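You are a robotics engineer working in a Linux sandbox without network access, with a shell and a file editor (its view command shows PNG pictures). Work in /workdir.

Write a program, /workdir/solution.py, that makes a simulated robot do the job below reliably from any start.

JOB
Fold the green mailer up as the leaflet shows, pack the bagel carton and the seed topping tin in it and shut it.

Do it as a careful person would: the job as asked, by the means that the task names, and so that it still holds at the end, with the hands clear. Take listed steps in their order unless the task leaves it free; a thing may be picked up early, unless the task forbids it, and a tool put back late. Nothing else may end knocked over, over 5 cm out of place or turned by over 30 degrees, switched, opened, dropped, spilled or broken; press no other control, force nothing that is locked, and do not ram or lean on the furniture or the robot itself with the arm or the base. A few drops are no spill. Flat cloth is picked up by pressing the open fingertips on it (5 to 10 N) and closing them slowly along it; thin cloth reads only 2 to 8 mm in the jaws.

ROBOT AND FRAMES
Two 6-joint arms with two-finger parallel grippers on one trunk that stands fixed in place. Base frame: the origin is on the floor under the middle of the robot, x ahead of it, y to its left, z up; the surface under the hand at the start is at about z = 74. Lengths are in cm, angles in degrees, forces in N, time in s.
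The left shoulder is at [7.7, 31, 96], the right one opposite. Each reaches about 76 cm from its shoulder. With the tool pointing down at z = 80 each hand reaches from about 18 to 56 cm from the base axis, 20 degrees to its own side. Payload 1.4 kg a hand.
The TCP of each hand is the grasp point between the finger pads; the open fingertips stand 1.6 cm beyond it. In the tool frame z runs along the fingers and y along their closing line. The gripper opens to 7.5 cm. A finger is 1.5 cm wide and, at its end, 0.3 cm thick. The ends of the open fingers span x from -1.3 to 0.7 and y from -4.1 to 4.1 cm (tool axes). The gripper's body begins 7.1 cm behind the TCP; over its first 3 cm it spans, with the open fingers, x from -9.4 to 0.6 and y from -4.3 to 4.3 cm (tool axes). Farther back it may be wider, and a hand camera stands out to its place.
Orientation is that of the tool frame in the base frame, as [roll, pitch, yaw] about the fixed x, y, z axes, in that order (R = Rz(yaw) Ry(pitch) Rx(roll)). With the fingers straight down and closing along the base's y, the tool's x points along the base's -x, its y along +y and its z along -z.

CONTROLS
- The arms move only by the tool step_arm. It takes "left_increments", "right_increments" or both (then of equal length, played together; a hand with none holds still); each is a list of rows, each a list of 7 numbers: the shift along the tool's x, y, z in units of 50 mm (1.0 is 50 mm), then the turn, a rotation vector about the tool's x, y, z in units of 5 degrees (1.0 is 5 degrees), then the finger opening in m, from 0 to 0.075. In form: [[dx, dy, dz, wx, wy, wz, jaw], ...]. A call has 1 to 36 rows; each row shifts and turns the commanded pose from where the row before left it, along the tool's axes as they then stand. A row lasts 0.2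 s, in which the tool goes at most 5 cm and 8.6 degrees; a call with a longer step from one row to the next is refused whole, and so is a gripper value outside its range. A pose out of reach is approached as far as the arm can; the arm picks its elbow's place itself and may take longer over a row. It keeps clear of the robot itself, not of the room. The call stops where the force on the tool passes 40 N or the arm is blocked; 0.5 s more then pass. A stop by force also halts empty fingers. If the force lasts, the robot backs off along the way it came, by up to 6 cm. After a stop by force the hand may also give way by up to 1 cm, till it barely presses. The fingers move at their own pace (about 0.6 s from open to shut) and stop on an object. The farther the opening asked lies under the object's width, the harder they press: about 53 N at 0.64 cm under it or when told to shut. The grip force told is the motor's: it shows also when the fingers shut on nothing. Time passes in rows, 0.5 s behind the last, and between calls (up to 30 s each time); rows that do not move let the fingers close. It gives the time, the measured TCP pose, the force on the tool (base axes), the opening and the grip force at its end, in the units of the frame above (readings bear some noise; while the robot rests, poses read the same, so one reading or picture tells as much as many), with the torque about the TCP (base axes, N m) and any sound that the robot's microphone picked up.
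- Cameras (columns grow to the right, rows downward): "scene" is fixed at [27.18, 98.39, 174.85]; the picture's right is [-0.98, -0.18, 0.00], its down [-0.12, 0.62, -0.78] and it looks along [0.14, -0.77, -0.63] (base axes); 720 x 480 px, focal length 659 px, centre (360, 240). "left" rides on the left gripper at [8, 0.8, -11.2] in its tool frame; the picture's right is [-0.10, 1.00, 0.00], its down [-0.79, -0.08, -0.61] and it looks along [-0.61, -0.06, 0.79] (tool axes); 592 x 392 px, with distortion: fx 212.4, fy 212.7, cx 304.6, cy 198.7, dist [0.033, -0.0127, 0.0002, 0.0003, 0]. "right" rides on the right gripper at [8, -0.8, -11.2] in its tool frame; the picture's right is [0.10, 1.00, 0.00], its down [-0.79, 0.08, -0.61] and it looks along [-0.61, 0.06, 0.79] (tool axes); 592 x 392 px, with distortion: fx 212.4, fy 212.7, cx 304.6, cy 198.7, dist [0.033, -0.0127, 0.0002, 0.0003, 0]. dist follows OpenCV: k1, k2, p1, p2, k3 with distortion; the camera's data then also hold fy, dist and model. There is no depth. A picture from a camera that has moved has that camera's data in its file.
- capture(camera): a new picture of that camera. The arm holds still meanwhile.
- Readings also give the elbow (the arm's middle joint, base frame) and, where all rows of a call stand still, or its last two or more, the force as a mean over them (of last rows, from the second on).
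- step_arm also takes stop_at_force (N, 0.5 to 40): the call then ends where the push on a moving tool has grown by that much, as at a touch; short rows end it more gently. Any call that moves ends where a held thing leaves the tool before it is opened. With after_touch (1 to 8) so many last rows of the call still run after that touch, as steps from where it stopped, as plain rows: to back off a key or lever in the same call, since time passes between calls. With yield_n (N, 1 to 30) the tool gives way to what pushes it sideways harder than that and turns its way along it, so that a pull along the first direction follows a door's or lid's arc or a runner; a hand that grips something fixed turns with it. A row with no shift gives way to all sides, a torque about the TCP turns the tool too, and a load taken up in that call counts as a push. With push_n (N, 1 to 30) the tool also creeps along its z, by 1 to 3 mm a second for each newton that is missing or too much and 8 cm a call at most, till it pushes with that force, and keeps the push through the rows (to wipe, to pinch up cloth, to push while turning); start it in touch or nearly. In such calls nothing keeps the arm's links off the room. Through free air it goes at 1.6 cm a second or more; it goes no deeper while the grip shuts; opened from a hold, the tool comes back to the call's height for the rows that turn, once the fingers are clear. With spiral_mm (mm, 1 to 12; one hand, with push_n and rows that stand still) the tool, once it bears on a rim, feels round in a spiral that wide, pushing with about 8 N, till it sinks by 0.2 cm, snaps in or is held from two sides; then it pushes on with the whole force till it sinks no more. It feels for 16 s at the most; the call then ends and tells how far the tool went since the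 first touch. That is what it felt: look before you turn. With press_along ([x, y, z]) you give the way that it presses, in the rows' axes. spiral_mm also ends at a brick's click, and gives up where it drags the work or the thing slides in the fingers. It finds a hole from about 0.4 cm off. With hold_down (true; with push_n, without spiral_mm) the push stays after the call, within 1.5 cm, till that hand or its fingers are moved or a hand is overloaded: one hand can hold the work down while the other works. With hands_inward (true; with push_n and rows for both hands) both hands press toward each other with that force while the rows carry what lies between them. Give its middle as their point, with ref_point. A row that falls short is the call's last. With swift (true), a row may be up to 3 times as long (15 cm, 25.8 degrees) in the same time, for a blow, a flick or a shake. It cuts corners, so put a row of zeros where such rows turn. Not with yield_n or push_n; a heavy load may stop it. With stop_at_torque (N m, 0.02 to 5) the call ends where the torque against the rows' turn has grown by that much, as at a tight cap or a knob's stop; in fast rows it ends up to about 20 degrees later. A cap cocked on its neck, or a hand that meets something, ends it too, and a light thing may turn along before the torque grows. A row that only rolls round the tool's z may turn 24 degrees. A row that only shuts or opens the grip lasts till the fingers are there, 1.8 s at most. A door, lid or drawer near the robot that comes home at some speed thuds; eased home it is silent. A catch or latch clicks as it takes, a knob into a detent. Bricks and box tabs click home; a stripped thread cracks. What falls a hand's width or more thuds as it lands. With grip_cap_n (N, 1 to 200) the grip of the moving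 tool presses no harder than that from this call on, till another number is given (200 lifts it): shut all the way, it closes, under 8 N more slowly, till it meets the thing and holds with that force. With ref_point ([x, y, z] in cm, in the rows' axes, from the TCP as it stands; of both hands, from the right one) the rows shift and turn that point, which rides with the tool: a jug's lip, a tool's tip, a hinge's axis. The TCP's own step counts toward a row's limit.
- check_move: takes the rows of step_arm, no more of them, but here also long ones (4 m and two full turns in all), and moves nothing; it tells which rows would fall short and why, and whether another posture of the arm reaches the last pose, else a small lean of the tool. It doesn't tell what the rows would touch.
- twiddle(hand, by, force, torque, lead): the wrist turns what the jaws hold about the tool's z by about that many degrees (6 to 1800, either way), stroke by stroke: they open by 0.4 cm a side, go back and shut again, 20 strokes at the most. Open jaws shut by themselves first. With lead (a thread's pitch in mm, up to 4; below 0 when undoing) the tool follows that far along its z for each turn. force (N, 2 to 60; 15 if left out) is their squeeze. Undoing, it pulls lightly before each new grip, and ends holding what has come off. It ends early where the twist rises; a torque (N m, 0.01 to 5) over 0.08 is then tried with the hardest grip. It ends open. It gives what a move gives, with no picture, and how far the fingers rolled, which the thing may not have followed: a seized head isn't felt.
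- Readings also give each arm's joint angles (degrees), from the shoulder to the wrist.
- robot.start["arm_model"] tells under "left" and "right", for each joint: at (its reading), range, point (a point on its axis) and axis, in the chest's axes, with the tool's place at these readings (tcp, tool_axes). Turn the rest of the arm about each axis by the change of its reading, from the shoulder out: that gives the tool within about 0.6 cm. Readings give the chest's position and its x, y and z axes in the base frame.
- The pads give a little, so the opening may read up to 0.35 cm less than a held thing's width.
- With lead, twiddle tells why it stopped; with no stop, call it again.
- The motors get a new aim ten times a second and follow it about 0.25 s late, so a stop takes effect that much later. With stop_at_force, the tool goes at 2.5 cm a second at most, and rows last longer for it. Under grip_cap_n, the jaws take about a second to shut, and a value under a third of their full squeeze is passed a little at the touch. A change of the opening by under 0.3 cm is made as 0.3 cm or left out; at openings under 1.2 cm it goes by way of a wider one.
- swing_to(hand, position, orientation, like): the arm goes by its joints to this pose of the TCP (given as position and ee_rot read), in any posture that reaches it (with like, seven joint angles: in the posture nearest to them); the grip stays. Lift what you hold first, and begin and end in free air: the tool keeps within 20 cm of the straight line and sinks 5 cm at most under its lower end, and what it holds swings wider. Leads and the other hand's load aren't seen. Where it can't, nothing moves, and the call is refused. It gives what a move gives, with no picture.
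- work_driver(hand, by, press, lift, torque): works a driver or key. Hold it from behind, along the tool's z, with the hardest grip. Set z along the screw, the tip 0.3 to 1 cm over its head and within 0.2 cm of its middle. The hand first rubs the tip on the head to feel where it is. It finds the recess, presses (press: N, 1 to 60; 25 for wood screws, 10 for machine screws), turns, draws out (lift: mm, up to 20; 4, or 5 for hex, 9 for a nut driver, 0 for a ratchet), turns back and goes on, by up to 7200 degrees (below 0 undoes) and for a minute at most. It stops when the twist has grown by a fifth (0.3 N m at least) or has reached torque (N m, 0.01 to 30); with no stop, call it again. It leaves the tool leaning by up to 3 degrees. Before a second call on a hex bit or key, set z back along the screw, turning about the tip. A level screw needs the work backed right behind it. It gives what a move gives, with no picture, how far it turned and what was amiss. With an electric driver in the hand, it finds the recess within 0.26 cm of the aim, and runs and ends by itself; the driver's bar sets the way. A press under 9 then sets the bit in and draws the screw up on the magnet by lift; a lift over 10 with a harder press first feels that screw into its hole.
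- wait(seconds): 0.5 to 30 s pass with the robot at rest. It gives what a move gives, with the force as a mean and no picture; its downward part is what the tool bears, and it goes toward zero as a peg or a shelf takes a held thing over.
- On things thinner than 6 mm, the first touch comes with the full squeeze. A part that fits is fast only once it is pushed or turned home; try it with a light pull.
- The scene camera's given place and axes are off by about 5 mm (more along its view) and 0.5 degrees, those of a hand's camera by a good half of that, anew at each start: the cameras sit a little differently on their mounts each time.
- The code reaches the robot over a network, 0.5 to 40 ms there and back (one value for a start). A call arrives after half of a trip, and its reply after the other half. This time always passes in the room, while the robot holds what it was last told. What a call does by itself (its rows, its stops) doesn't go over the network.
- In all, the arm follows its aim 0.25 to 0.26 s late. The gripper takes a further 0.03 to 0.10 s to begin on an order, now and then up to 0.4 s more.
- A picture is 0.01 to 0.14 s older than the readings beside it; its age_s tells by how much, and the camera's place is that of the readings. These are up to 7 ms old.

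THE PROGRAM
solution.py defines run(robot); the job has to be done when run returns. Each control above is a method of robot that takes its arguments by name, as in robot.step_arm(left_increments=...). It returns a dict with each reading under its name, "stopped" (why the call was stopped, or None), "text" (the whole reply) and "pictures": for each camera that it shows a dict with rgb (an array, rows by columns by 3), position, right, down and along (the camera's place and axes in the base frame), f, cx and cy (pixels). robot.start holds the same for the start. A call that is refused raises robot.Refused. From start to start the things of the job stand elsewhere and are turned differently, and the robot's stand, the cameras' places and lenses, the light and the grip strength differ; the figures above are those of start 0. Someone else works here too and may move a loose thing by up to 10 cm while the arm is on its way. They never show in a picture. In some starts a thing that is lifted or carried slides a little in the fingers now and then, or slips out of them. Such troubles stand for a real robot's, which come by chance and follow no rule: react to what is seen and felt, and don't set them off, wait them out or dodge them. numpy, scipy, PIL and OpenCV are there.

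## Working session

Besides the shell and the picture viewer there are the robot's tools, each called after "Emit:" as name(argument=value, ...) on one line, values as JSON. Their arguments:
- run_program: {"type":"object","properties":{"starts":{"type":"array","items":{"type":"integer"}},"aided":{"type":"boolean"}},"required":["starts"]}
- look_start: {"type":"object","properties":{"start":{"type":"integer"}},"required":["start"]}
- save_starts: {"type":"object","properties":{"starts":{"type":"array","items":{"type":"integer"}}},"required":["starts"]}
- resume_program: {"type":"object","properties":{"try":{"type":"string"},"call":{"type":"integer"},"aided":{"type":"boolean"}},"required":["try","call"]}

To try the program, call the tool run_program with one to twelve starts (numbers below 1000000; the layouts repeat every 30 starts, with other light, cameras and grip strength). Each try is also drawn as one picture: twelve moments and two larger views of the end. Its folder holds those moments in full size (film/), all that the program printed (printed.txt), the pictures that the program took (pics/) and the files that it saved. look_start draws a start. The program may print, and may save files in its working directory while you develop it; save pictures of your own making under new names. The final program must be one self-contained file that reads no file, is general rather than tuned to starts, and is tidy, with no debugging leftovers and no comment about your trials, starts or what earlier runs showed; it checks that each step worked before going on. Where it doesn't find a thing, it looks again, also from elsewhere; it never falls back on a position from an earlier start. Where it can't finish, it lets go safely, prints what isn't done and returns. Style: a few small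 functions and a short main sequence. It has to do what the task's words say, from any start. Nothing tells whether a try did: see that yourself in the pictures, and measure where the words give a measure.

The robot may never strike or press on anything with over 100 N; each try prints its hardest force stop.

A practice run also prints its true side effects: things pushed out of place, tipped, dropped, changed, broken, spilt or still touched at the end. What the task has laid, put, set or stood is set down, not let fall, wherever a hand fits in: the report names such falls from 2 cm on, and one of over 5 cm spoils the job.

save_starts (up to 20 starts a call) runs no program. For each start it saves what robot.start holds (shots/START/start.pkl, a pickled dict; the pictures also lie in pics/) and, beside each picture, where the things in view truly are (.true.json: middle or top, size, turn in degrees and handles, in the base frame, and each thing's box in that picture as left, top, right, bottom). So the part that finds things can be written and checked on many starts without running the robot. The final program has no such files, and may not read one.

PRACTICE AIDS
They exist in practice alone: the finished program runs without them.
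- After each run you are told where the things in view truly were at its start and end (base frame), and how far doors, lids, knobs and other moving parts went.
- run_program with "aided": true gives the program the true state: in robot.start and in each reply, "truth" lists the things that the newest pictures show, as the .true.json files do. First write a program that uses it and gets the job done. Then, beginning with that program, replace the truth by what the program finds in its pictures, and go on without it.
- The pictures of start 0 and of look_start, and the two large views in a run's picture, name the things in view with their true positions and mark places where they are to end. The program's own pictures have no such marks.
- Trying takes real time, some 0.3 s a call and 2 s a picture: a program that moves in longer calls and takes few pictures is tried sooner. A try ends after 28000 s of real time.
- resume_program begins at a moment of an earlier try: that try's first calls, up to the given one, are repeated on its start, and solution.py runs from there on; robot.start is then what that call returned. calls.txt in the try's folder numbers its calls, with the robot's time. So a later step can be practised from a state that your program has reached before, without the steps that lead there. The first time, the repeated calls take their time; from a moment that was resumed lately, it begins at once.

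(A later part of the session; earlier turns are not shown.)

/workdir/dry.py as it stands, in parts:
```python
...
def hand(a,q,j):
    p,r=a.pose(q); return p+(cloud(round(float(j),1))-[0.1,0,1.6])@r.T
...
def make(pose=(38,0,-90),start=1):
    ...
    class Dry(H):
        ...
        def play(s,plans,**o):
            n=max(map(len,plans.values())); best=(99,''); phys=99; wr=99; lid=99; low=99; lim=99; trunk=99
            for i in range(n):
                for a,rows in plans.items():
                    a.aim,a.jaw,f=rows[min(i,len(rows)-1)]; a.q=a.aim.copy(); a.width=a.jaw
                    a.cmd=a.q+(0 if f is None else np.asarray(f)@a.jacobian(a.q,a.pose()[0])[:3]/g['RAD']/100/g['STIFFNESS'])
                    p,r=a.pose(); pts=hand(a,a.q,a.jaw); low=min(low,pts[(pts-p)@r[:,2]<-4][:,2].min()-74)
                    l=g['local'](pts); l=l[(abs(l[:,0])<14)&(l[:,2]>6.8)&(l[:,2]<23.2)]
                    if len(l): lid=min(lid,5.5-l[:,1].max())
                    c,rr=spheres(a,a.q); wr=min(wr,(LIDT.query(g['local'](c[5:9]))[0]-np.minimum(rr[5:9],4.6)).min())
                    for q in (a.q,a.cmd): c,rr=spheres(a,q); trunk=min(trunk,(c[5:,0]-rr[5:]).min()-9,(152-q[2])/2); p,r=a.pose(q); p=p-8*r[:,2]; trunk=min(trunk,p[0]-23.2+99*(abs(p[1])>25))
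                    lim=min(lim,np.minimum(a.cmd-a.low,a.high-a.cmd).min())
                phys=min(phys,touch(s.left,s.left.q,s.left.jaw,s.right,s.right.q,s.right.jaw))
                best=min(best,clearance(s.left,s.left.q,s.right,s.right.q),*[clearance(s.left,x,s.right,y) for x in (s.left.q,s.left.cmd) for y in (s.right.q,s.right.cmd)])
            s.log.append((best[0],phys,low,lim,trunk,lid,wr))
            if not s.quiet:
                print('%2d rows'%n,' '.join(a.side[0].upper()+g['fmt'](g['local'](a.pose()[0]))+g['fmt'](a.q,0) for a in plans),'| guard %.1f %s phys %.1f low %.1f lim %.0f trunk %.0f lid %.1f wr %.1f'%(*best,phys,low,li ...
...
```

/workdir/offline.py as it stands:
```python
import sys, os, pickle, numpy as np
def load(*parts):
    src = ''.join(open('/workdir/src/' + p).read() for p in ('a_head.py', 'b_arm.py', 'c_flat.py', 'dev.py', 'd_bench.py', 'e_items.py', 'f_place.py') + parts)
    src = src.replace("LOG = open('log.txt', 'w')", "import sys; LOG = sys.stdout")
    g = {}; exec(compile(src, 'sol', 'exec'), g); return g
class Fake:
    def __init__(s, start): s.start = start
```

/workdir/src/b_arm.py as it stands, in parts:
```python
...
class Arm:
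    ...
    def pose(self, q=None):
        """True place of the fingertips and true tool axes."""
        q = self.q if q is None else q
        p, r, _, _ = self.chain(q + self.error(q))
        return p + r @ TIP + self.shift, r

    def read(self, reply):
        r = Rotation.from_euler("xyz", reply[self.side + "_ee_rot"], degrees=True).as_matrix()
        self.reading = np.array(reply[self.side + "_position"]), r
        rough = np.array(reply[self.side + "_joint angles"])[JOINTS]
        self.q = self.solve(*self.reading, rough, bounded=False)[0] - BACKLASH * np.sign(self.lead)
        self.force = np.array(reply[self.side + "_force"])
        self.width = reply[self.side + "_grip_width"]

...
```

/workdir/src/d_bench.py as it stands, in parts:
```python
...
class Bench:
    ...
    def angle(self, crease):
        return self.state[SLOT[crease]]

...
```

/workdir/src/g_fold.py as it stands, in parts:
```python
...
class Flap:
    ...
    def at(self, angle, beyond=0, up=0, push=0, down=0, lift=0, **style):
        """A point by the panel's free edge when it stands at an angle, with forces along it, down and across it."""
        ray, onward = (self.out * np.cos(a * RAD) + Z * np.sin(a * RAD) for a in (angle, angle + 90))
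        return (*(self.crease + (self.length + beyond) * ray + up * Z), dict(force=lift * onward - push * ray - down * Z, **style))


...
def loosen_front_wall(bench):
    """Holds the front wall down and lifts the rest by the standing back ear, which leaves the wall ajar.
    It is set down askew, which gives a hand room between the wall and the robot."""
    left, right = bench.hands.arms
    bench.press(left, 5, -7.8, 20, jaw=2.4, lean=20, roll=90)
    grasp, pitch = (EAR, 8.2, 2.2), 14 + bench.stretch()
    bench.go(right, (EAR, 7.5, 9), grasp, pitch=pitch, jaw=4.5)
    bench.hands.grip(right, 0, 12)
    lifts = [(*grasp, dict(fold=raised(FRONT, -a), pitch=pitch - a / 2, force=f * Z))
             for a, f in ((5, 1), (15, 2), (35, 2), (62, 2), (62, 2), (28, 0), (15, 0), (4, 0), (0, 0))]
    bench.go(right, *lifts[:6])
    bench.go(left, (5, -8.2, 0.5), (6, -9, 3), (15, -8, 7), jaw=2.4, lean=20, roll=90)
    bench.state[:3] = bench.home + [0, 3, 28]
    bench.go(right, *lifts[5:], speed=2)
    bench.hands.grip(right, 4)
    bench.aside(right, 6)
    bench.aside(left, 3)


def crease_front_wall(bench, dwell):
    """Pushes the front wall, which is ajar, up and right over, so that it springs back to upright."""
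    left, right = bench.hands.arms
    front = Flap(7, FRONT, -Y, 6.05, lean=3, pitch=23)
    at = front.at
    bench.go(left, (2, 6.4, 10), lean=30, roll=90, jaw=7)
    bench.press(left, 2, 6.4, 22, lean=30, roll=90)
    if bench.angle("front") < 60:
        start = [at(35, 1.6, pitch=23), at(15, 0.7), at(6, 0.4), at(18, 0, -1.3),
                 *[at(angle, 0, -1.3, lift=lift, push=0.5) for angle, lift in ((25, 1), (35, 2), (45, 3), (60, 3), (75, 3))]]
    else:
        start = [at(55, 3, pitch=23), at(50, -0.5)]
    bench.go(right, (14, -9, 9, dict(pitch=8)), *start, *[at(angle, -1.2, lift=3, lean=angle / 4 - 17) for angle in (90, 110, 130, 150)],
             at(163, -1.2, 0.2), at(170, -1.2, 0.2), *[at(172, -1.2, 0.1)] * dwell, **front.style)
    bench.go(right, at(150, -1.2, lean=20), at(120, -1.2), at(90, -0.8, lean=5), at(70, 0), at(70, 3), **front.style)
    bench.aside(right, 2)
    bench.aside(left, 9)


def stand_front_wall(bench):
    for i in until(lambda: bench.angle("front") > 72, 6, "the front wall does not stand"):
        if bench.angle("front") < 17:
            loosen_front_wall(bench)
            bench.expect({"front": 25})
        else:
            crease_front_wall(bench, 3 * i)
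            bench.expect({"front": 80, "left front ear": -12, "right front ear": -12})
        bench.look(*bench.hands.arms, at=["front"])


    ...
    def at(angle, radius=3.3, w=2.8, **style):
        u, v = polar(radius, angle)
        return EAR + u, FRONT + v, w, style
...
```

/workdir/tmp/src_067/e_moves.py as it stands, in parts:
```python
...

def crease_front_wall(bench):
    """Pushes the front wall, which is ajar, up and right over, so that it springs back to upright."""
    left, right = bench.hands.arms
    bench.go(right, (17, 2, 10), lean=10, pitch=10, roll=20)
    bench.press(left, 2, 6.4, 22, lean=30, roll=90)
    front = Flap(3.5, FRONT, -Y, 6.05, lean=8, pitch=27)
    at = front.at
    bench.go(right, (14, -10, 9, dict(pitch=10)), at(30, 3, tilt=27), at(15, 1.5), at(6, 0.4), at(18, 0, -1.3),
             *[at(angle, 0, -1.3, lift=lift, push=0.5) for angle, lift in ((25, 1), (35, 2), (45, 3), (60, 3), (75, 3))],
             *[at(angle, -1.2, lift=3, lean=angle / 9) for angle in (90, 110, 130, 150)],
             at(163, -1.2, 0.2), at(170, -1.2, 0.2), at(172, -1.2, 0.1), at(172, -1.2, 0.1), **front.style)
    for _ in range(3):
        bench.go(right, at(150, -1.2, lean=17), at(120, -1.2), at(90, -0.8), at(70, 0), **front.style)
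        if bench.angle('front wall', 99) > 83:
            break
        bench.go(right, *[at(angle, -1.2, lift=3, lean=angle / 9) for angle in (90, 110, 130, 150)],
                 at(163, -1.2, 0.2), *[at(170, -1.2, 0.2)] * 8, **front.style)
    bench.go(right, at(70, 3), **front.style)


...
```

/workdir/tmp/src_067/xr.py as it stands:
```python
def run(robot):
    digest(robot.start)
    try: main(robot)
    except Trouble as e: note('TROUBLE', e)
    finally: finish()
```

Emit:
run_program(starts=[20,25], aided=true)

```text
start 20: the program ran to its end; ended at 374 s after 275 calls; force stops 0; side effects: post box left back ear is still touched; post box right side is still touched; post box right front ear is still touched; picture: runs/076_start20/film.png
truly, at the start (base frame, cm): green mailer middle [46.4, -5.0, 74.1], turned -85.0 degrees; bagel carton middle [51.9, 32.2, 75.1], turned -96.0 degrees; green mailer inside top [46.8, -4.9, 74.3], turned -85.0 degrees; seed topping tin middle [65.1, -36.6, 74.8], turned -48.0 degrees; green mailer right inner wall middle [48.2, -24.3, 74.1], turned to 0.0 degrees (shut 90.0, open 0.0); green mailer right wall top middle [47.9, -20.9, 74.1], turned to 0.0 degrees (shut 90.0, open 0.0); green mailer right front ear middle [38.8, -17.2, 74.1], turned to -0.0 degrees (shut 90.0, open 0.0); green mailer left inner wall middle [44.5, 14.3, 74.1], turned to 0.0 degrees (shut 90.0, open 0.0)
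truly, at the end (base frame, cm): green mailer middle [37.8, 1.1, 74.2], turned -100.0 degrees; bagel carton middle [52.2, 37.0, 75.1], turned 0.0 degrees; green mailer inside top [38.2, 1.0, 74.4], turned -100.0 degrees; seed topping tin middle [65.1, -36.6, 74.8], turned -48.0 degrees; green mailer left back ear middle [42.4, 8.9, 77.3], turned to 101.1 degrees (shut 90.0, open 0.0); green mailer right front ear middle [29.4, -9.1, 77.0], turned to 12.4 degrees (shut 90.0, open 0.0); green mailer right outer wall middle [35.7, -11.3, 74.2], turned to -0.0 degrees (shut 90.0, open 0.0); green mailer right wall top middle [35.1, -14.7, 74.3], turned to 25.6 degrees (shut 90.0, open 0.0); green mailer right inner wall middle [35.0, -15.0, 77.6], turned to 63.9 degrees (shut 90.0, open 0.0); green mailer left outer wall middle [39.9, 13.4, 74.2], turned to 0.1 degrees (shut 90.0, open 0.0); green mailer left front ear middle [34.5, 10.6, 78.0], turned to 92.5 degrees (shut 90.0, open 0.0); green mailer right back ear middle [39.4, -8.4, 77.3], turned to 89.1 degrees (shut 90.0, open 0.0); green mailer left lid wing middle [45.3, 10.4, 86.1], turned to 0.2 degrees (shut 90.0, open 0.0); green mailer left wall top middle [40.5, 16.8, 74.2], turned to 0.1 degrees (shut 90.0, open 0.0); green mailer back wall middle [43.4, 0.1, 77.4], turned to 88.9 degrees (shut 90.0, open 0.0); green mailer lid middle [43.5, 0.1, 86.0], turned to -0.2 degrees (shut 90.0, open 0.0)
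truly, parts that move: green mailer right inner wall turns from 90 (shut) to 0 (open) degrees: 0 at the start, 0 to 124.7 on the way, 63.9 at the end; green mailer right wall top turns from 90 (shut) to 0 (open) degrees: 0 at the start, 0 to 55.9 on the way, 25.6 at the end; green mailer right front ear turns from 90 (shut) to 0 (open) degrees: -0 at the start, -31 to 172 on the way, 12.4 at the end; green mailer left inner wall turns from 90 (shut) to 0 (open) degrees: 0 at the start, 0 to 0 on the way, -0 at the end; green mailer right outer wall turns from 90 (shut) to 0 (open) degrees: -0 at the start, -0.1 to 90.5 on the way, -0 at the end; green mailer left wall top turns from 90 (shut) to 0 (open) degrees: 0 at the start, 0 to 0.1 on the way, 0.1 at the end; green mailer left front ear turns from 90 (shut) to 0 (open) degrees: -0 at the start, -31 to 172 on the way, 92.5 at the end; green mailer left outer wall turns from 90 (shut) to 0 (open) degrees: -0 at the start, -0 to 6.1 on the way, 0.1 at the end

start 25: the program ran to its end; ended at 194 s after 147 calls; force stops 0; side effects: post box is still touched; post box back is still touched; picture: runs/076_start25/film.png
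truly, at the start (base frame, cm): green mailer middle [44.5, -23.5, 74.1], turned -14.0 degrees; bagel carton middle [33.4, 28.3, 75.1], turned -153.0 degrees; green mailer inside top [44.6, -23.1, 74.3], turned -14.0 degrees; seed topping tin middle [35.7, -54.3, 74.8], turned -74.0 degrees; green mailer left front ear middle [31.2, -29.1, 74.1], turned to -0.0 degrees (shut 90.0, open 0.0); green mailer front wall middle [42.3, -32.0, 74.1], turned to 0.0 degrees (shut 90.0, open 0.0); green mailer left outer wall middle [32.3, -20.4, 74.1], turned to -0.0 degrees (shut 90.0, open 0.0); green mailer left wall top middle [29.0, -19.6, 74.1], turned to 0.0 degrees (shut 90.0, open 0.0); green mailer right front ear middle [53.5, -34.7, 74.1], turned to -0.0 degrees (shut 90.0, open 0.0); green mailer left inner wall middle [25.6, -18.7, 74.1], turned to 0.0 degrees (shut 90.0, open 0.0); green mailer right outer wall middle [56.6, -26.5, 74.1], turned to -0.0 degrees (shut 90.0, open 0.0); green mailer left back ear middle [35.4, -12.3, 74.1], turned to 0.0 degrees (shut 90.0, open 0.0); green mailer back wall middle [46.6, -14.9, 74.1], turned to -0.0 degrees (shut 90.0, open 0.0); green mailer right wall top middle [60.0, -27.4, 74.1], turned to 0.0 degrees (shut 90.0, open 0.0); green mailer right inner wall middle [63.3, -28.2, 74.1], turned to 0.0 degrees (shut 90.0, open 0.0); green mailer right back ear middle [57.7, -17.9, 74.1], turned to 0.0 degrees (shut 90.0, open 0.0)
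truly, at the end (base frame, cm): green mailer middle [35.5, 3.2, 74.1], turned -61.0 degrees; bagel carton middle [32.6, 38.1, 75.1], turned -180.0 degrees; green mailer inside top [35.8, 3.4, 74.3], turned -61.0 degrees; seed topping tin middle [35.7, -54.3, 74.8], turned -74.0 degrees; green mailer back wall middle [43.2, 7.5, 74.1], turned to -0.0 degrees (shut 90.0, open 0.0); green mailer left back ear middle [38.8, 15.3, 76.7], turned to 89.6 degrees (shut 90.0, open 0.0); green mailer right front ear middle [33.7, -10.9, 75.5], turned to 0.2 degrees (shut 90.0, open 0.0); green mailer front wall middle [28.1, -0.8, 75.6], turned to 26.9 degrees (shut 90.0, open 0.0); green mailer lid middle [50.8, 11.6, 74.2], turned to 0.3 degrees (shut 90.0, open 0.0); green mailer left outer wall middle [29.5, 14.2, 74.2], turned to 0.2 degrees (shut 90.0, open 0.0); green mailer right back ear middle [47.4, -0.5, 76.7], turned to 89.8 degrees (shut 90.0, open 0.0); green mailer left lid wing middle [45.8, 20.9, 74.2], turned to 0.3 degrees (shut 90.0, open 0.0); green mailer right outer wall middle [41.5, -7.7, 74.2], turned to 0.0 degrees (shut 90.0, open 0.0); green mailer left wall top middle [27.8, 17.2, 74.2], turned to 0.0 degrees (shut 90.0, open 0.0); green mailer right wall top middle [43.2, -10.8, 74.2], turned to 0.1 degrees (shut 90.0, open 0.0); green mailer left front ear middle [22.7, 9.3, 75.5], turned to 0.8 degrees (shut 90.0, open 0.0)
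truly, parts that move: green mailer left front ear turns from 90 (shut) to 0 (open) degrees: -0 at the start, -0 to 0.8 on the way, 0.8 at the end; green mailer front wall turns from 90 (shut) to 0 (open) degrees: 0 at the start, 0 to 26.9 on the way, 26.9 at the end; green mailer left outer wall turns from 90 (shut) to 0 (open) degrees: -0 at the start, -0 to 2.2 on the way, 0.2 at the end; green mailer left wall top turns from 90 (shut) to 0 (open) degrees: 0 at the start, 0 to 0 on the way, 0 at the end; green mailer right front ear turns from 90 (shut) to 0 (open) degrees: -0 at the start, -0 to 0.2 on the way, 0.2 at the end; green mailer left inner wall turns from 90 (shut) to 0 (open) degrees: 0 at the start, 0 to 0 on the way, 0 at the end; green mailer right outer wall turns from 90 (shut) to 0 (open) degrees: -0 at the start, -0 to 0.2 on the way, 0 at the end; green mailer left back ear turns from 90 (shut) to 0 (open) degrees: 0 at the start, 0 to 172 on the way, 89.6 at the end
```

```bash
cd /workdir && for d in $(ls -d runs/* | tail -2); do echo "== $d"; sed -n '/^STAGE front/,$p' $d/log.txt | grep -E "STAGE|SEE|in tray" | sed -E 's/err \([^)]*\) [0-9]+//; s/ +SEE//' | tr '\n' ' ' | sed 's/STAGE/\n/g' | cut -c1-250; echo; tail -4 $d/log.txt | cut -c1-240; done
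```

```text
== runs/076_start20

 front 116  (40.1 3.3 -62.1)  front=25/25   (40.1 3.3 -62.0)  front=77/76  
 square 141  (39.7 -0.2 -91.3)    
 rfe 154  (39.7 -0.0 -88.9)     (39.8 -0.0 -88.3)  front=78/76 rfe=97/91  
 lfe 169  (39.8 -0.3 -90.9)  rfe=97/91   (39.8 -0.4 -91.9)  front=78/77 lfe=91/93 rfe=96/91  
 back 184  (39.3 0.1 -88.1)  back=88/90 lid=1/0 rfe=96/91  
 right 196  (39.1 -0.2 -89.0)  rfe=96/88 ro=89/50 rt=90/30 ri=90/72   (39.1 0.1 -90.1)  rfe=96/38 ro=93/14 rt=90/30 ri=90/71   (38.6 0.5 -93.6)  rfe=96/33 ro=94/12 rt=90/26 ri=90/65   (38.1 0.8 -96.6)  lbe=92/98 rfe=96/32 ro=94/12 rt=90/26 ri=90/64  

273  R(8.9 -1.6 3.6) e(-0.1 -0.1 0.1) F(0 -1 2) j2.0 fw=62  
274  R(9.0 -1.7 3.4) e(-0.0 -0.2 -0.2) F(1 -0 2) j0.0   
275  R(12.0 -4.4 0.3) e(3.0 -2.9 -1.1) F(-1 0 8) j0.0 rfe=12  ["right hand out of reach, approached as far as the arm can: row 5 (row 5: the arm would meet the robot's body; short by 0.4 cm and 0.0 degrees)"]
TROUBLE an arm was stopped
== runs/076_start25

 front 130  (35.5 3.1 -61.3)  front=27/27  

145  L(-1.9 6.4 10.0) e(0.1 -0.0 0.0) F(-5 -3 0) j7.0 rbe=90  
146  L(-2.6 6.3 0.2) e(-0.6 -0.1 -0.1) F(2 -0 20) j7.0   
147  R(7.0 -12.3 2.8) e(-0.0 -11.5 2.0) F(1 1 3) j0.0   ["right hand out of reach, approached as far as the arm can: row 14 (row 14: the arm would meet the robot's body; short by 1.0 cm and 0.0 degrees)"]
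TROUBLE an arm was stopped
```

```bash
cd /workdir && sed -n '/^STAGE back/,$p' runs/076_start20/log.txt | head -34 | cut -c1-200; echo; grep -E "row=|riw=" runs/058_start1/log.txt | head -16 | cut -c1-150; grep -n "def roll_side" -A32 tmp/src_067/*.py | cut -d- -f3- | cut -c1-180 | tail -22
```

```text
STAGE back 184
185  R(8.6 8.8 3.3) e(-0.4 0.2 0.3) F(0 1 3) j4.0   
186  R(8.8 8.6 3.0) e(-0.2 -0.0 0.1) F(1 0 2) j0.2 M(40.0 -0.2 -92) rbe=90  
187  R(8.8 5.8 4.2) e(-0.2 -0.2 -0.1) F(-2 2 4) j0.2 bw=42 fw=77 rbe=89  
188  L(-8.8 6.3 4.7) e(0.2 0.1 0.3) F(-0 -1 1) j4.0 M(40.0 -0.3 -92) lbe=89  
189  L(-8.9 6.3 4.6) e(0.1 0.0 0.1) F(0 -0 3) j0.2 lbe=91  
190  R(9.0 6.1 4.2) e(-0.0 0.2 -0.0) F(-2 4 -2) j0.2 L(-8.7 6.7 4.5) e(0.3 0.5 0.1) F(4 7 2) j0.2 M(39.6 -0.2 -91) bw=44 lbe=90 rbe=90  
191  R(9.0 6.2 4.3) e(-0.0 0.0 0.0) F(-1 2 -2) j0.2   
192  R(9.0 6.2 4.3) e(0.0 0.0 0.0) F(-2 3 -2) j4.0 rbe=89  
193  R(18.0 -3.0 11.9) e(-0.0 -0.0 -0.1) F(-3 4 -1) j7.0 M(39.7 -0.1 -91) bw=43  
194  L(-9.0 2.7 3.5) e(0.0 -0.2 0.0) F(-0 1 6) j0.2 M(39.4 0.0 -88) bw=90 fw=76 lbe=88  
  SEE (39.3 0.1 -88.1) err (-0.09 0.06 -0.11) 398 back=88/90 lid=1/0 rfe=96/91 
STAGE right 196
197  R(24.8 0.1 0.9) e(0.1 0.1 -0.1) F(0 -0 4) j0.0   
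198  L(-9.5 2.8 3.6) e(-0.1 -0.1 0.1) F(3 2 -1) j0.2 M(39.8 0.2 -86 tilt6) bw=89 low=6  
199  R(21.6 -0.3 1.3) e(-0.1 -0.3 -0.3) F(1 3 -3) j0.0   
200  L(-9.2 2.8 3.5) e(-0.2 -0.1 0.0) F(-2 -1 7) j0.2 M(39.8 0.3 -86) bw=90 lbe=89 riw=4 row=8 rwt=4  
201  R(11.2 -0.2 9.9) e(-0.1 -0.1 0.1) F(5 -7 0) j7.4 M(39.9 0.3 -86) lbe=88 rbe=90 rfe=91 riw=10 row=90 rwt=12  
202  R(8.5 0.4 3.2) e(-0.9 0.4 1.2) F(-6 -0 6) j1.9 M(40.0 0.1 -85) fw=77 rfe=89 riw=112 rwt=51  
203  R(8.9 0.4 3.1) e(-0.4 0.4 1.1) F(-3 -1 6) j0.9 rfe=90 riw=125 rwt=53  
204  R(8.9 0.3 3.1) e(-0.4 0.4 1.1) F(-3 -0 5) j0.8 riw=124 rwt=55  
205  R(8.8 0.4 3.2) e(-0.2 0.4 0.8) F(6 -6 6) j0.8 fw=78 riw=123 rwt=56  
206  R(8.3 0.5 3.2) e(-0.7 0.5 0.8) F(5 -5 4) j2.2 M(40.0 0.0 -85) lbe=87 riw=119 rwt=40  
207  R(8.2 -1.0 3.5) e(-0.8 0.5 -0.1) F(-1 -1 -3) j2.1 M(39.2 0.0 -90) lbe=91  
208  R(8.3 -1.1 3.6) e(-0.7 0.4 -0.0) F(0 -2 -1) j1.7 M(39.2 0.1 -90) riw=122 rwt=42  
209  R(8.3 -1.1 3.5) e(-0.7 0.4 -0.1) F(-0 -2 -1) j1.7   
210  R(8.7 -2.1 0.2) e(-0.3 -0.6 -1.2) F(-3 1 10) j1.4 M(39.0 -0.1 -90) bw=89 fw=80 riw=123 rwt=52  
211  R(8.5 -1.8 0.4) e(-0.2 0.3 0.2) F(-0 -1 4) j1.4 riw=122  
212  R(8.6 -1.8 0.4) e(-0.1 0.4 0.3) F(-1 1 2) j2.6 riw=120 rwt=50  
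213  R(9.1 -3.0 8.9) e(0.1 -0.0 -0.1) F(-2 3 -4) j2.6 M(39.2 -0.3 -89) lbe=90 rbe=89 rfe=88 riw=73 row=53 rwt=30  
214  R(8.9 -1.5 8.7) e(0.1 -0.5 -0.3) F(-2 4 -3) j0.0 riw=72 row=50  
215  R(9.0 -1.7 9.4) e(0.1 -0.1 -0.2) F(1 -1 -3) j0.0   
216  R(18.9 -1.7 13.9) e(-0.0 -0.1 -0.1) F(-1 4 -1) j7.0 fw=77  
  SEE (39.1 -0.2 -89.0) err (-0.11 0.09 0.04) 271 rfe=96/88 ro=89/50 rt=90/30 ri=90/72 

200  L(-5.0 5.7 12.6) e(0.0 -0.2 -0.4) F(-0 -0 2) j0.2 bw=90 row=90  
203  R(4.7 5.5 12.3) e(0.3 -0.4 -0.7) F(1 -5 -2) j1.1 M(39.8 -2.7 -91) riw=91 rlw=170  
        force = np.array([-w, 0, u]) / 2
        return 8.85 + u, 0, 6.6 + w, dict(lean=lean, pitch=36, jaw=jaw, force=force)
    bench.go(arm, at(0, 3, 6), at(0, 2.5, 1), **side.style)
    tip_up(7)
    bench.go(arm, at(0, 1, 0.7), at(0, -0.6, 0.7), at(6, -0.5, 0.3), **side.style)
    tip_up(0)
    bench.go(arm, *[at(angle, -0.4, -1.3 * np.cos(angle * RAD), lift=1) for angle in (20, 32, 45)],
             at(58, -1.3, lift=1, pitch=32, lean=38), at(72, -1.5, lift=1, lean=30, jaw=3), at(86, -1.7, lift=1, lean=24, jaw=7.4),
             at(98, -1.7, lift=1, lean=20), speed=1.5, **side.style)
    bench.go(arm, over(120, 18), over(140, 14), over(160, 10), over(180, 8), over(200, 8, 7), over(222, 5, 5), over(242, 2, 3.4),
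             over(255, 0, 2.4), over(266, 0, 1.6), speed=0.9, **side.style)


def lock_side(bench, arm):
    """Squeezes the rolled wall until its tabs are over their slots and strokes it down until they click."""
    hands = bench.hands
    hands.heard = ""
    hands.grip(arm, 0)
    for cap in (8, 6, 10, 5):
        bench.go(arm, (EAR, 0, 2.4), pitch=36)
        hands.grip(arm, 2)
        bench.go(arm, (EAR, 0, 2.4), jaw=2, pitch=36)
```

```bash
cd /workdir && python3 - <<'E'
s=open('dry.py').read()
s=s.replace("p,r=a.pose(q); p=p-8*r[:,2]; trunk=min(trunk,p[0]-23.2+99*(abs(p[1])>25))","p=hand(a,q,min(a.jaw,4)); trunk=min(trunk,(p[:,0]-19+0.17*np.maximum(p[:,2]-81,0)+99*(abs(p[:,1])>25)+99*(p[:,2]>92)).min())")
open('dry.py','w').write(s)
p='src/g_fold.py'; s=open(p).read()
s=s.replace("bench.home + [0, 3, 28]","bench.home + [0.4 * max(39 - bench.home[0], 0), 4, 42]")
s=s.replace('bench.angle("front") > 72, 6','bench.angle("front") > 81.5, 6').replace("crease_front_wall(bench, 3 * i)","crease_front_wall(bench)").replace("def crease_front_wall(bench, dwell):","def crease_front_wall(bench):")
s=s.replace("*[at(172, -1.2, 0.1)] * dwell","*[at(172, -1.2, 0.1)] * 14").replace('{"front": 80, "left front ear": -12, "right front ear": -12}','{"front": 82, "left front ear": -18, "right front ear": -18}')
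s=s.replace("lean=3, pitch=23)","lean=0, pitch=23)")
open(p,'w').write(s)
E
python3 dry.py none 35,0,-90 39,0,-90 44,0,-90 2>&1 | cut -c1-150 | grep -E "^  (front|square|rfe|right)|POSE|MISS"; python3 dry.py front,rfe 35,0,-90 | grep -E "trunk (-|0)" | cut -c1-150
```

```text
POSE 35,0,-90
  front  guard 3.4 phys 1.1 low 3.9 lim 15 trunk -1.4 lid -12.0 wr -3.9
  square guard 7.5 phys 7.4 low 7.9 lim 27 trunk 5.3 lid -1.2 wr 1.3
  rfe    guard 3.8 phys 1.9 low 5.7 lim 28 trunk -6.1 lid 1.9 wr 2.6
  right  guard 3.8 phys 3.5 low 2.2 lim 29 trunk -0.0 lid 0.9 wr 2.9
POSE 39,0,-90
MISS right 0.3 at [51.12  2.8  76.2 ] q [36.06 83.06 13.47 67.88 88.56 -5.76]
MISS right 0.5 at [51.    2.72 82.18] q [36.06 76.46 13.48 72.64 88.56 -5.75]
  front  guard 3.4 phys 1.1 low 3.9 lim 9 trunk 2.7 lid -12.0 wr -3.9
  square guard 8.5 phys 8.3 low 7.9 lim 23 trunk 9.3 lid 0.2 wr 2.5
  rfe    guard 3.8 phys 1.9 low 5.7 lim 31 trunk -3.3 lid 1.9 wr 2.5
  right  guard 3.8 phys 3.5 low 2.2 lim 29 trunk -0.0 lid 0.9 wr 2.9
POSE 44,0,-90
  front  guard 3.4 phys 1.1 low 3.9 lim 9 trunk 5.7 lid -12.0 wr -3.9
  square guard 8.7 phys 8.4 low 7.9 lim 18 trunk 11.5 lid 0.2 wr 2.4
  rfe    guard 3.8 phys 1.9 low 5.7 lim 34 trunk -1.1 lid 1.9 wr 2.5
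  right  guard 3.8 phys 3.5 low 2.2 lim 29 trunk -0.0 lid 0.9 wr 2.9
10 rows R(9.0 5.6 8.5)(35 22 112 22 106 32) | guard 3.8 j5b/body phys 4.0 low 7.8 lim 40 trunk -1 lid -9.7 wr -1.1
  front  guard 3.4 phys 1.1 low 3.9 lim 15 trunk -1.4 lid -12.0 wr -3.9
 6 rows L(-19.0 -2.0 14.0)(46 -26 145 39 104 28) | guard 21.7 body/body phys 19.9 low 17.9 lim 28 trunk -1 lid -9.0 wr 10.3
19 rows L(-5.0 -6.1 3.8)(43 16 137 1 73 -41) | guard 15.4 body/body phys 12.3 low 7.3 lim 28 trunk -6 lid 8.0 wr 6.4
  rfe    guard 3.8 phys 1.9 low 5.7 lim 28 trunk -6.1 lid 1.9 wr 2.6
  right  guard 3.8 phys 3.5 low 2.2 lim 29 trunk -0.0 lid 0.9 wr 2.9
  left   guard 4.2 phys 6.7 low 2.4 lim 29 trunk -0.0 lid 0.9 wr 2.8
```

```bash
cd /workdir && ls && wc -l src/* && cat mk.sh && cat src/a_head.py src/b_arm.py
```

```text
__pycache__
dry.py
film.py
kin.py
last.sh
lib0.py
mk.sh
offline.py
pics
runs
shots
solution.py
src
start0
sum.sh
t_body.py
t_cal.py
t_cal2.py
t_cal3.py
t_cal4.py
t_cal5.py
t_cal6.py
t_cal7.py
t_cal8.py
t_coll.py
t_d1.py
t_items.py
t_plan.py
tmp
tools.py
vis0.py
vt.py
   50 src/a_head.py
  216 src/b_arm.py
  271 src/c_flat.py
   98 src/d_bench.py
   82 src/dev.py
  131 src/e_items.py
  123 src/f_place.py
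  316 src/g_fold.py
    1 src/x1.py
   26 src/xr.py
 1314 total
#!/bin/bash
cd /workdir/src; cat a_head.py b_arm.py c_flat.py dev.py d_bench.py e_items.py f_place.py g_fold.py xr.py x1.py > ../solution.py; python3 -m py_compile ../solution.py
"""Folds a roll-end mailer from its flat blank, packs a carton and a tin in it and shuts it.

Lengths are in cm, angles in degrees.  Points on the mailer are (u, v, w): u to the right along
the front wall, v from the front wall to the back wall, w up, from the middle of its floor.
"""
import re

import cv2
import numpy as np
from scipy.ndimage import map_coordinates
from scipy.spatial.transform import Rotation

TABLE = 74.0
X, Y, Z = np.eye(3)
RAD = np.pi / 180


class Trouble(Exception):
    """The job cannot go on."""


def unit(a):
    a = np.asarray(a, float)
    return a / (np.linalg.norm(a, axis=-1, keepdims=True) + 1e-12)


def turn(axis, degrees):
    x, y, z = unit(axis)
    k = np.array([[0, -z, y], [z, 0, -x], [-y, x, 0]])
    return np.eye(3) + np.sin(degrees * RAD) * k + (1 - np.cos(degrees * RAD)) * k @ k


def rotation(vector):
    return turn(vector, np.linalg.norm(vector))


def rotvec(matrix):
    return cv2.Rodrigues(matrix)[0].ravel() / RAD


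def frame(z, x):
    """Tool axes with the fingers along z and the camera side as near to x as can be."""
    z = unit(z)
    x = unit(x - z * (z @ x))
    return np.c_[x, np.cross(z, x), z]


def wrap(degrees):
    return (degrees + 180) % 360 - 180


# ---------------------------------------------------------------- arms

JOINTS = [0, 1, 3, 4, 5, 6]
FRICTION = np.array([0.4, 0.72, 0.55, 0.62, 0.55, 0.5])    # lag of each moving joint, degrees
BACKLASH = np.array([0.16, 0.04, 0, 0.04, 0.07, 0.09])    # the unread part of that lag
STIFFNESS = np.array([80, 80, 80, 10, 10, 10]) * RAD      # N m per degree
SAG = np.array([0, 0.05, 0.07, 0.36, 0.35, 0])            # unread give, degrees per N m
MASSES = np.array([1.2, 1.0, 0.45, 0.4, 0.7])
HOME = np.array([0, 28, 119, 31, 90, 0.0])                # posture in which the read position is right
USUAL_OFFSET = np.array([0, -0.6, -0.1, 0, 0, 0])
TIP = np.array([0.1, 0.0, 1.6])                           # end of the shut fingers, tool axes


class Arm:
    """Kinematics of one arm, with the errors of its readings as far as they are known."""

    def __init__(self, side, start):
        model, chest = start["arm_model"][side], np.array(start["chest position"])
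        self.side, self.sign = side, 1 if side == "right" else -1
        self.at = np.array(model["at"])[JOINTS]
        self.low, self.high = np.array(model["range"])[JOINTS].T + [[2.0], [-2.0]]
        self.points = np.array(model["point"])[JOINTS] + chest
        self.axes = unit(np.array(model["axis"])[JOINTS])
        self.tcp = np.array(model["tcp"]) + chest
        self.tool = Rotation.from_matrix(np.array(model["tool_axes"]).T).as_matrix()
        self.lead = np.zeros(6)
        self.correct(np.zeros(6))
        self.read(start)
        self.aim, self.command = self.q.copy(), self.reading
        self.jaw = min(start[side + "_grip_width"], 7.5)

    def chain(self, q):
        """Tool place and axes, and each joint's point and axis."""
        r, t, points, axes = np.eye(3), np.zeros(3), [], []
        for point, axis, angle in zip(self.points, self.axes, q - self.at):
            points.append(r @ point + t)
            axes.append(r @ axis)
            r = r @ turn(axis, angle)
            t = points[-1] - r @ point
        return r @ self.tcp + t, r @ self.tool, np.array(points), np.array(axes)

    def error(self, q):
        """True joint angles less the read ones."""
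        p, r, points, axes = self.chain(q)
        centres = np.vstack([(points[1:4] + points[2:5]) / 2, points[5], p + r @ [-4, 0, -8]])
        moment = np.cumsum((centres * MASSES[:, None])[::-1], 0)[::-1]
        lever = moment - np.cumsum(MASSES[::-1])[::-1, None] * points[1:]
        torque = -0.0981 * (lever[:, 1] * axes[1:, 0] - lever[:, 0] * axes[1:, 1])
        return self.offset + SAG * np.r_[0, torque]

    def correct(self, offset):
        self.offset = USUAL_OFFSET + offset
        self.shift = self.chain(HOME)[0] - self.chain(HOME + self.error(HOME))[0]

    def jacobian(self, q, point):
        """Shift of a point on the tool and turn of the tool for a degree of each joint."""
        _, _, points, axes = self.chain(q)
        return np.vstack([np.cross(axes, point - points).T * RAD, axes.T])

    def solve(self, p, r, q, bounded=True):
        """Joint angles near q that put the model's tool at a pose, and by how far they miss."""
        best = q, np.inf
        for _ in range(25):
            now, axes_now, points, axes = self.chain(q)
            miss = np.r_[p - now, 0.25 * rotvec(r @ axes_now.T)]
            size = np.linalg.norm(miss)
            if size < best[1]:
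                best = q, size
            if size < 0.005:
                break
            j = np.vstack([np.cross(axes, now - points).T * RAD, 0.25 * axes.T])
            step = j.T @ np.linalg.solve(j @ j.T + (1e-4 + 0.002 * min(size, 2)) * np.eye(6), miss)
            q = q + step * min(1, 25 / np.abs(step).max())
            if bounded:
                q = np.clip(q, self.low, self.high)
        return best

    def joints_for(self, tip, r, near):
        """Readings at which the fingertips truly are at a pose."""
        q, miss = self.solve(tip - r @ TIP - self.shift, r, near + self.offset)
        return np.clip(q - self.error(q - self.offset), self.low, self.high), miss

    def reaches(self, tip, r):
        """Whether a pose is in reach with room to spare in every joint."""
        q, miss = self.joints_for(tip, r, np.r_[self.aim[0], 30, 90, 40, 90, 0])
        return miss < 0.1 and min((q - self.low).min(), (self.high - q).min()) > 4

    def pose(self, q=None):
        """True place of the fingertips and true tool axes."""
        q = self.q if q is None else q
        p, r, _, _ = self.chain(q + self.error(q))
        return p + r @ TIP + self.shift, r

    def read(self, reply):
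        r = Rotation.from_euler("xyz", reply[self.side + "_ee_rot"], degrees=True).as_matrix()
        self.reading = np.array(reply[self.side + "_position"]), r
        rough = np.array(reply[self.side + "_joint angles"])[JOINTS]
        self.q = self.solve(*self.reading, rough, bounded=False)[0] - BACKLASH * np.sign(self.lead)
        self.force = np.array(reply[self.side + "_force"])
        self.width = reply[self.side + "_grip_width"]

    def facing(self, tip, pitch, roll=0):
        """Tool axes leaning out from the shoulder by pitch, the camera on the shoulder's side."""
        out = unit((tip - self.points[0]) * [1, 1, 0])
        return frame(out * np.sin(pitch * RAD) - Z * np.cos(pitch * RAD), -out - Z * 1e-3) @ turn(Z, roll)


class Hands:
    """Moves both arms along fingertip paths, making up for their friction and their errors."""

    def __init__(self, robot):
        self.robot = robot
        self.left, self.right = Arm("left", robot.start), Arm("right", robot.start)
        self.arms = self.left, self.right
        self.heard = ""

    def line(self, arm, waypoints, speed=4.0, spin=7.0):
        """Joint rows through waypoints (tip, axes[, jaw[, force]]), in straight lines."""
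        q, jaw0, rows = arm.aim, arm.jaw, []
        p0, r0 = arm.pose(q)
        for p, r, *rest in waypoints:
            jaw = jaw0 if not rest or rest[0] is None else rest[0]
            force = rest[1] if len(rest) > 1 else None
            swing = rotvec(r @ r0.T)
            n = max(1, int(np.ceil(max(np.linalg.norm(p - p0) / speed, np.linalg.norm(swing) / spin, abs(jaw - jaw0) / 2) - 0.01)))
            for k in np.arange(1, n + 1) / n:
                q, miss = arm.joints_for(p0 + k * (p - p0), rotation(k * swing) @ r0, q)
                if miss > 0.3 and k == 1: note(f"MISS {arm.side} {miss:.1f} at {p0 + k * (p - p0)} q {q}")  # dev
                if miss > 3:
                    raise Trouble("a place is out of reach")
                rows.append((q, jaw0 + k * (jaw - jaw0), force))
            p0, r0, jaw0 = p, r, jaw
        return rows

    def swing(self, arm, tip, r, jaw=None):
        """Joint rows straight through joint space to a pose."""
        goal, miss = arm.joints_for(tip, r, np.r_[arm.aim[0], 30, 90, 40, 90, 0])
        if miss > 0.3: note(f"MISS swing {arm.side} {miss:.1f} at {tip} q {goal}")  # dev
        if miss > 3:
            raise Trouble("a place is out of reach")
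        n = int(np.abs(goal - arm.aim).max() / 5) + 1
        return [(arm.aim + (goal - arm.aim) * k / n, arm.jaw if jaw is None else jaw, None) for k in range(1, n + 1)]

    def play(self, plans, **options):
        """Runs joint rows {arm: [(q, jaw, force)]}; the shorter plan waits at its end."""
        poses = {}
        for arm, rows in plans.items():
            poses[arm], at = [], arm.q.copy()
            for q, jaw, force in rows:
                moving = np.abs(q - at) > 0.08
                arm.lead = np.where(moving, np.sign(q - at) * FRICTION, arm.lead)
                at = np.where(moving, q, at)
                goal = q + arm.lead
                if force is not None:
                    goal = goal + np.asarray(force) @ arm.jacobian(q, arm.pose(q)[0])[:3] / RAD / 100 / STIFFNESS
                poses[arm].append((*arm.chain(np.clip(goal, arm.low - 1, arm.high + 1))[:2], jaw))
                arm.aim, arm.jaw = q, jaw
        self.send(poses, **options)

    def send(self, poses, **options):
        """Commands the read poses {arm: [(place, axes, jaw)]}, going on where something slips from the jaws."""
        done, count = 0, max(map(len, poses.values()))
        while done < count:
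            rows, ends = {arm: [] for arm in poses}, []
            for i in range(done, count):
                goals = {arm: path[min(i, len(path) - 1)] for arm, path in poses.items()}
                n = 1 + int(max(max(np.linalg.norm(p - arm.command[0]) / 4.8,
                                    np.linalg.norm(rotvec(arm.command[1].T @ r)) / 8.3) for arm, (p, r, _) in goals.items()))
                if len(ends) + n > 36:
                    break
                ends += [i] * (n - 1) + [i + 1]
                for arm, (p, r, jaw) in goals.items():
                    p0, r0 = arm.command
                    spin = rotvec(r0.T @ r) / n
                    for k in range(n):
                        shift = (r0 @ rotation(k * spin)).T @ (p - p0) / n
                        rows[arm].append([*map(float, shift / 5), *map(float, spin / 5), float(jaw) / 100])
                    arm.command = p, r
            reply = self.robot.step_arm(**{arm.side + "_increments": r for arm, r in rows.items()}, **options)
            for arm in self.arms:
                arm.read(reply)
            self.heard += reply["text"]
            done = ends[-1]
            trace(self, reply, list(poses))
            if reply["stopped"] or "out of reach" in reply["text"]:
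                slip = re.search(r"row (\d+) \((\w+) hand.*left the tool", reply["stopped"] or "")
                for arm in self.arms if reply["stopped"] else poses:
                    arm.command = arm.reading
                if not slip or getattr(self, slip[2]).jaw < 0.5:
                    for arm in self.arms:
                        arm.aim = arm.q.copy()
                    raise Trouble("something slipped from the fingers" if slip else "an arm was stopped")
                done = ends[int(slip[1]) - 1]

    def go(self, arm, *waypoints, **pace):
        self.play({arm: self.line(arm, waypoints, **pace)})

    def grip(self, arm, jaw, cap=200):
        """Opens or shuts the fingers where they are and gives the opening that they came to."""
        arm.jaw, before = jaw, np.inf
        while abs(arm.width - before) > 0.1:
            before = arm.width
            self.send({arm: [(*arm.command, jaw)]}, grip_cap_n=cap)
            if abs(arm.width - jaw) < 0.3:
                break
        return arm.width

    def settle(self, *arms, within=0.15):
        """Repeats the last aim until the fingertips are there."""
        for _ in range(3):
            off = [a for a in arms if np.linalg.norm(a.pose()[0] - a.pose(a.aim)[0]) > within]
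            if not off:
                break
            self.play({a: [(a.aim, a.jaw, None)] for a in off})
```

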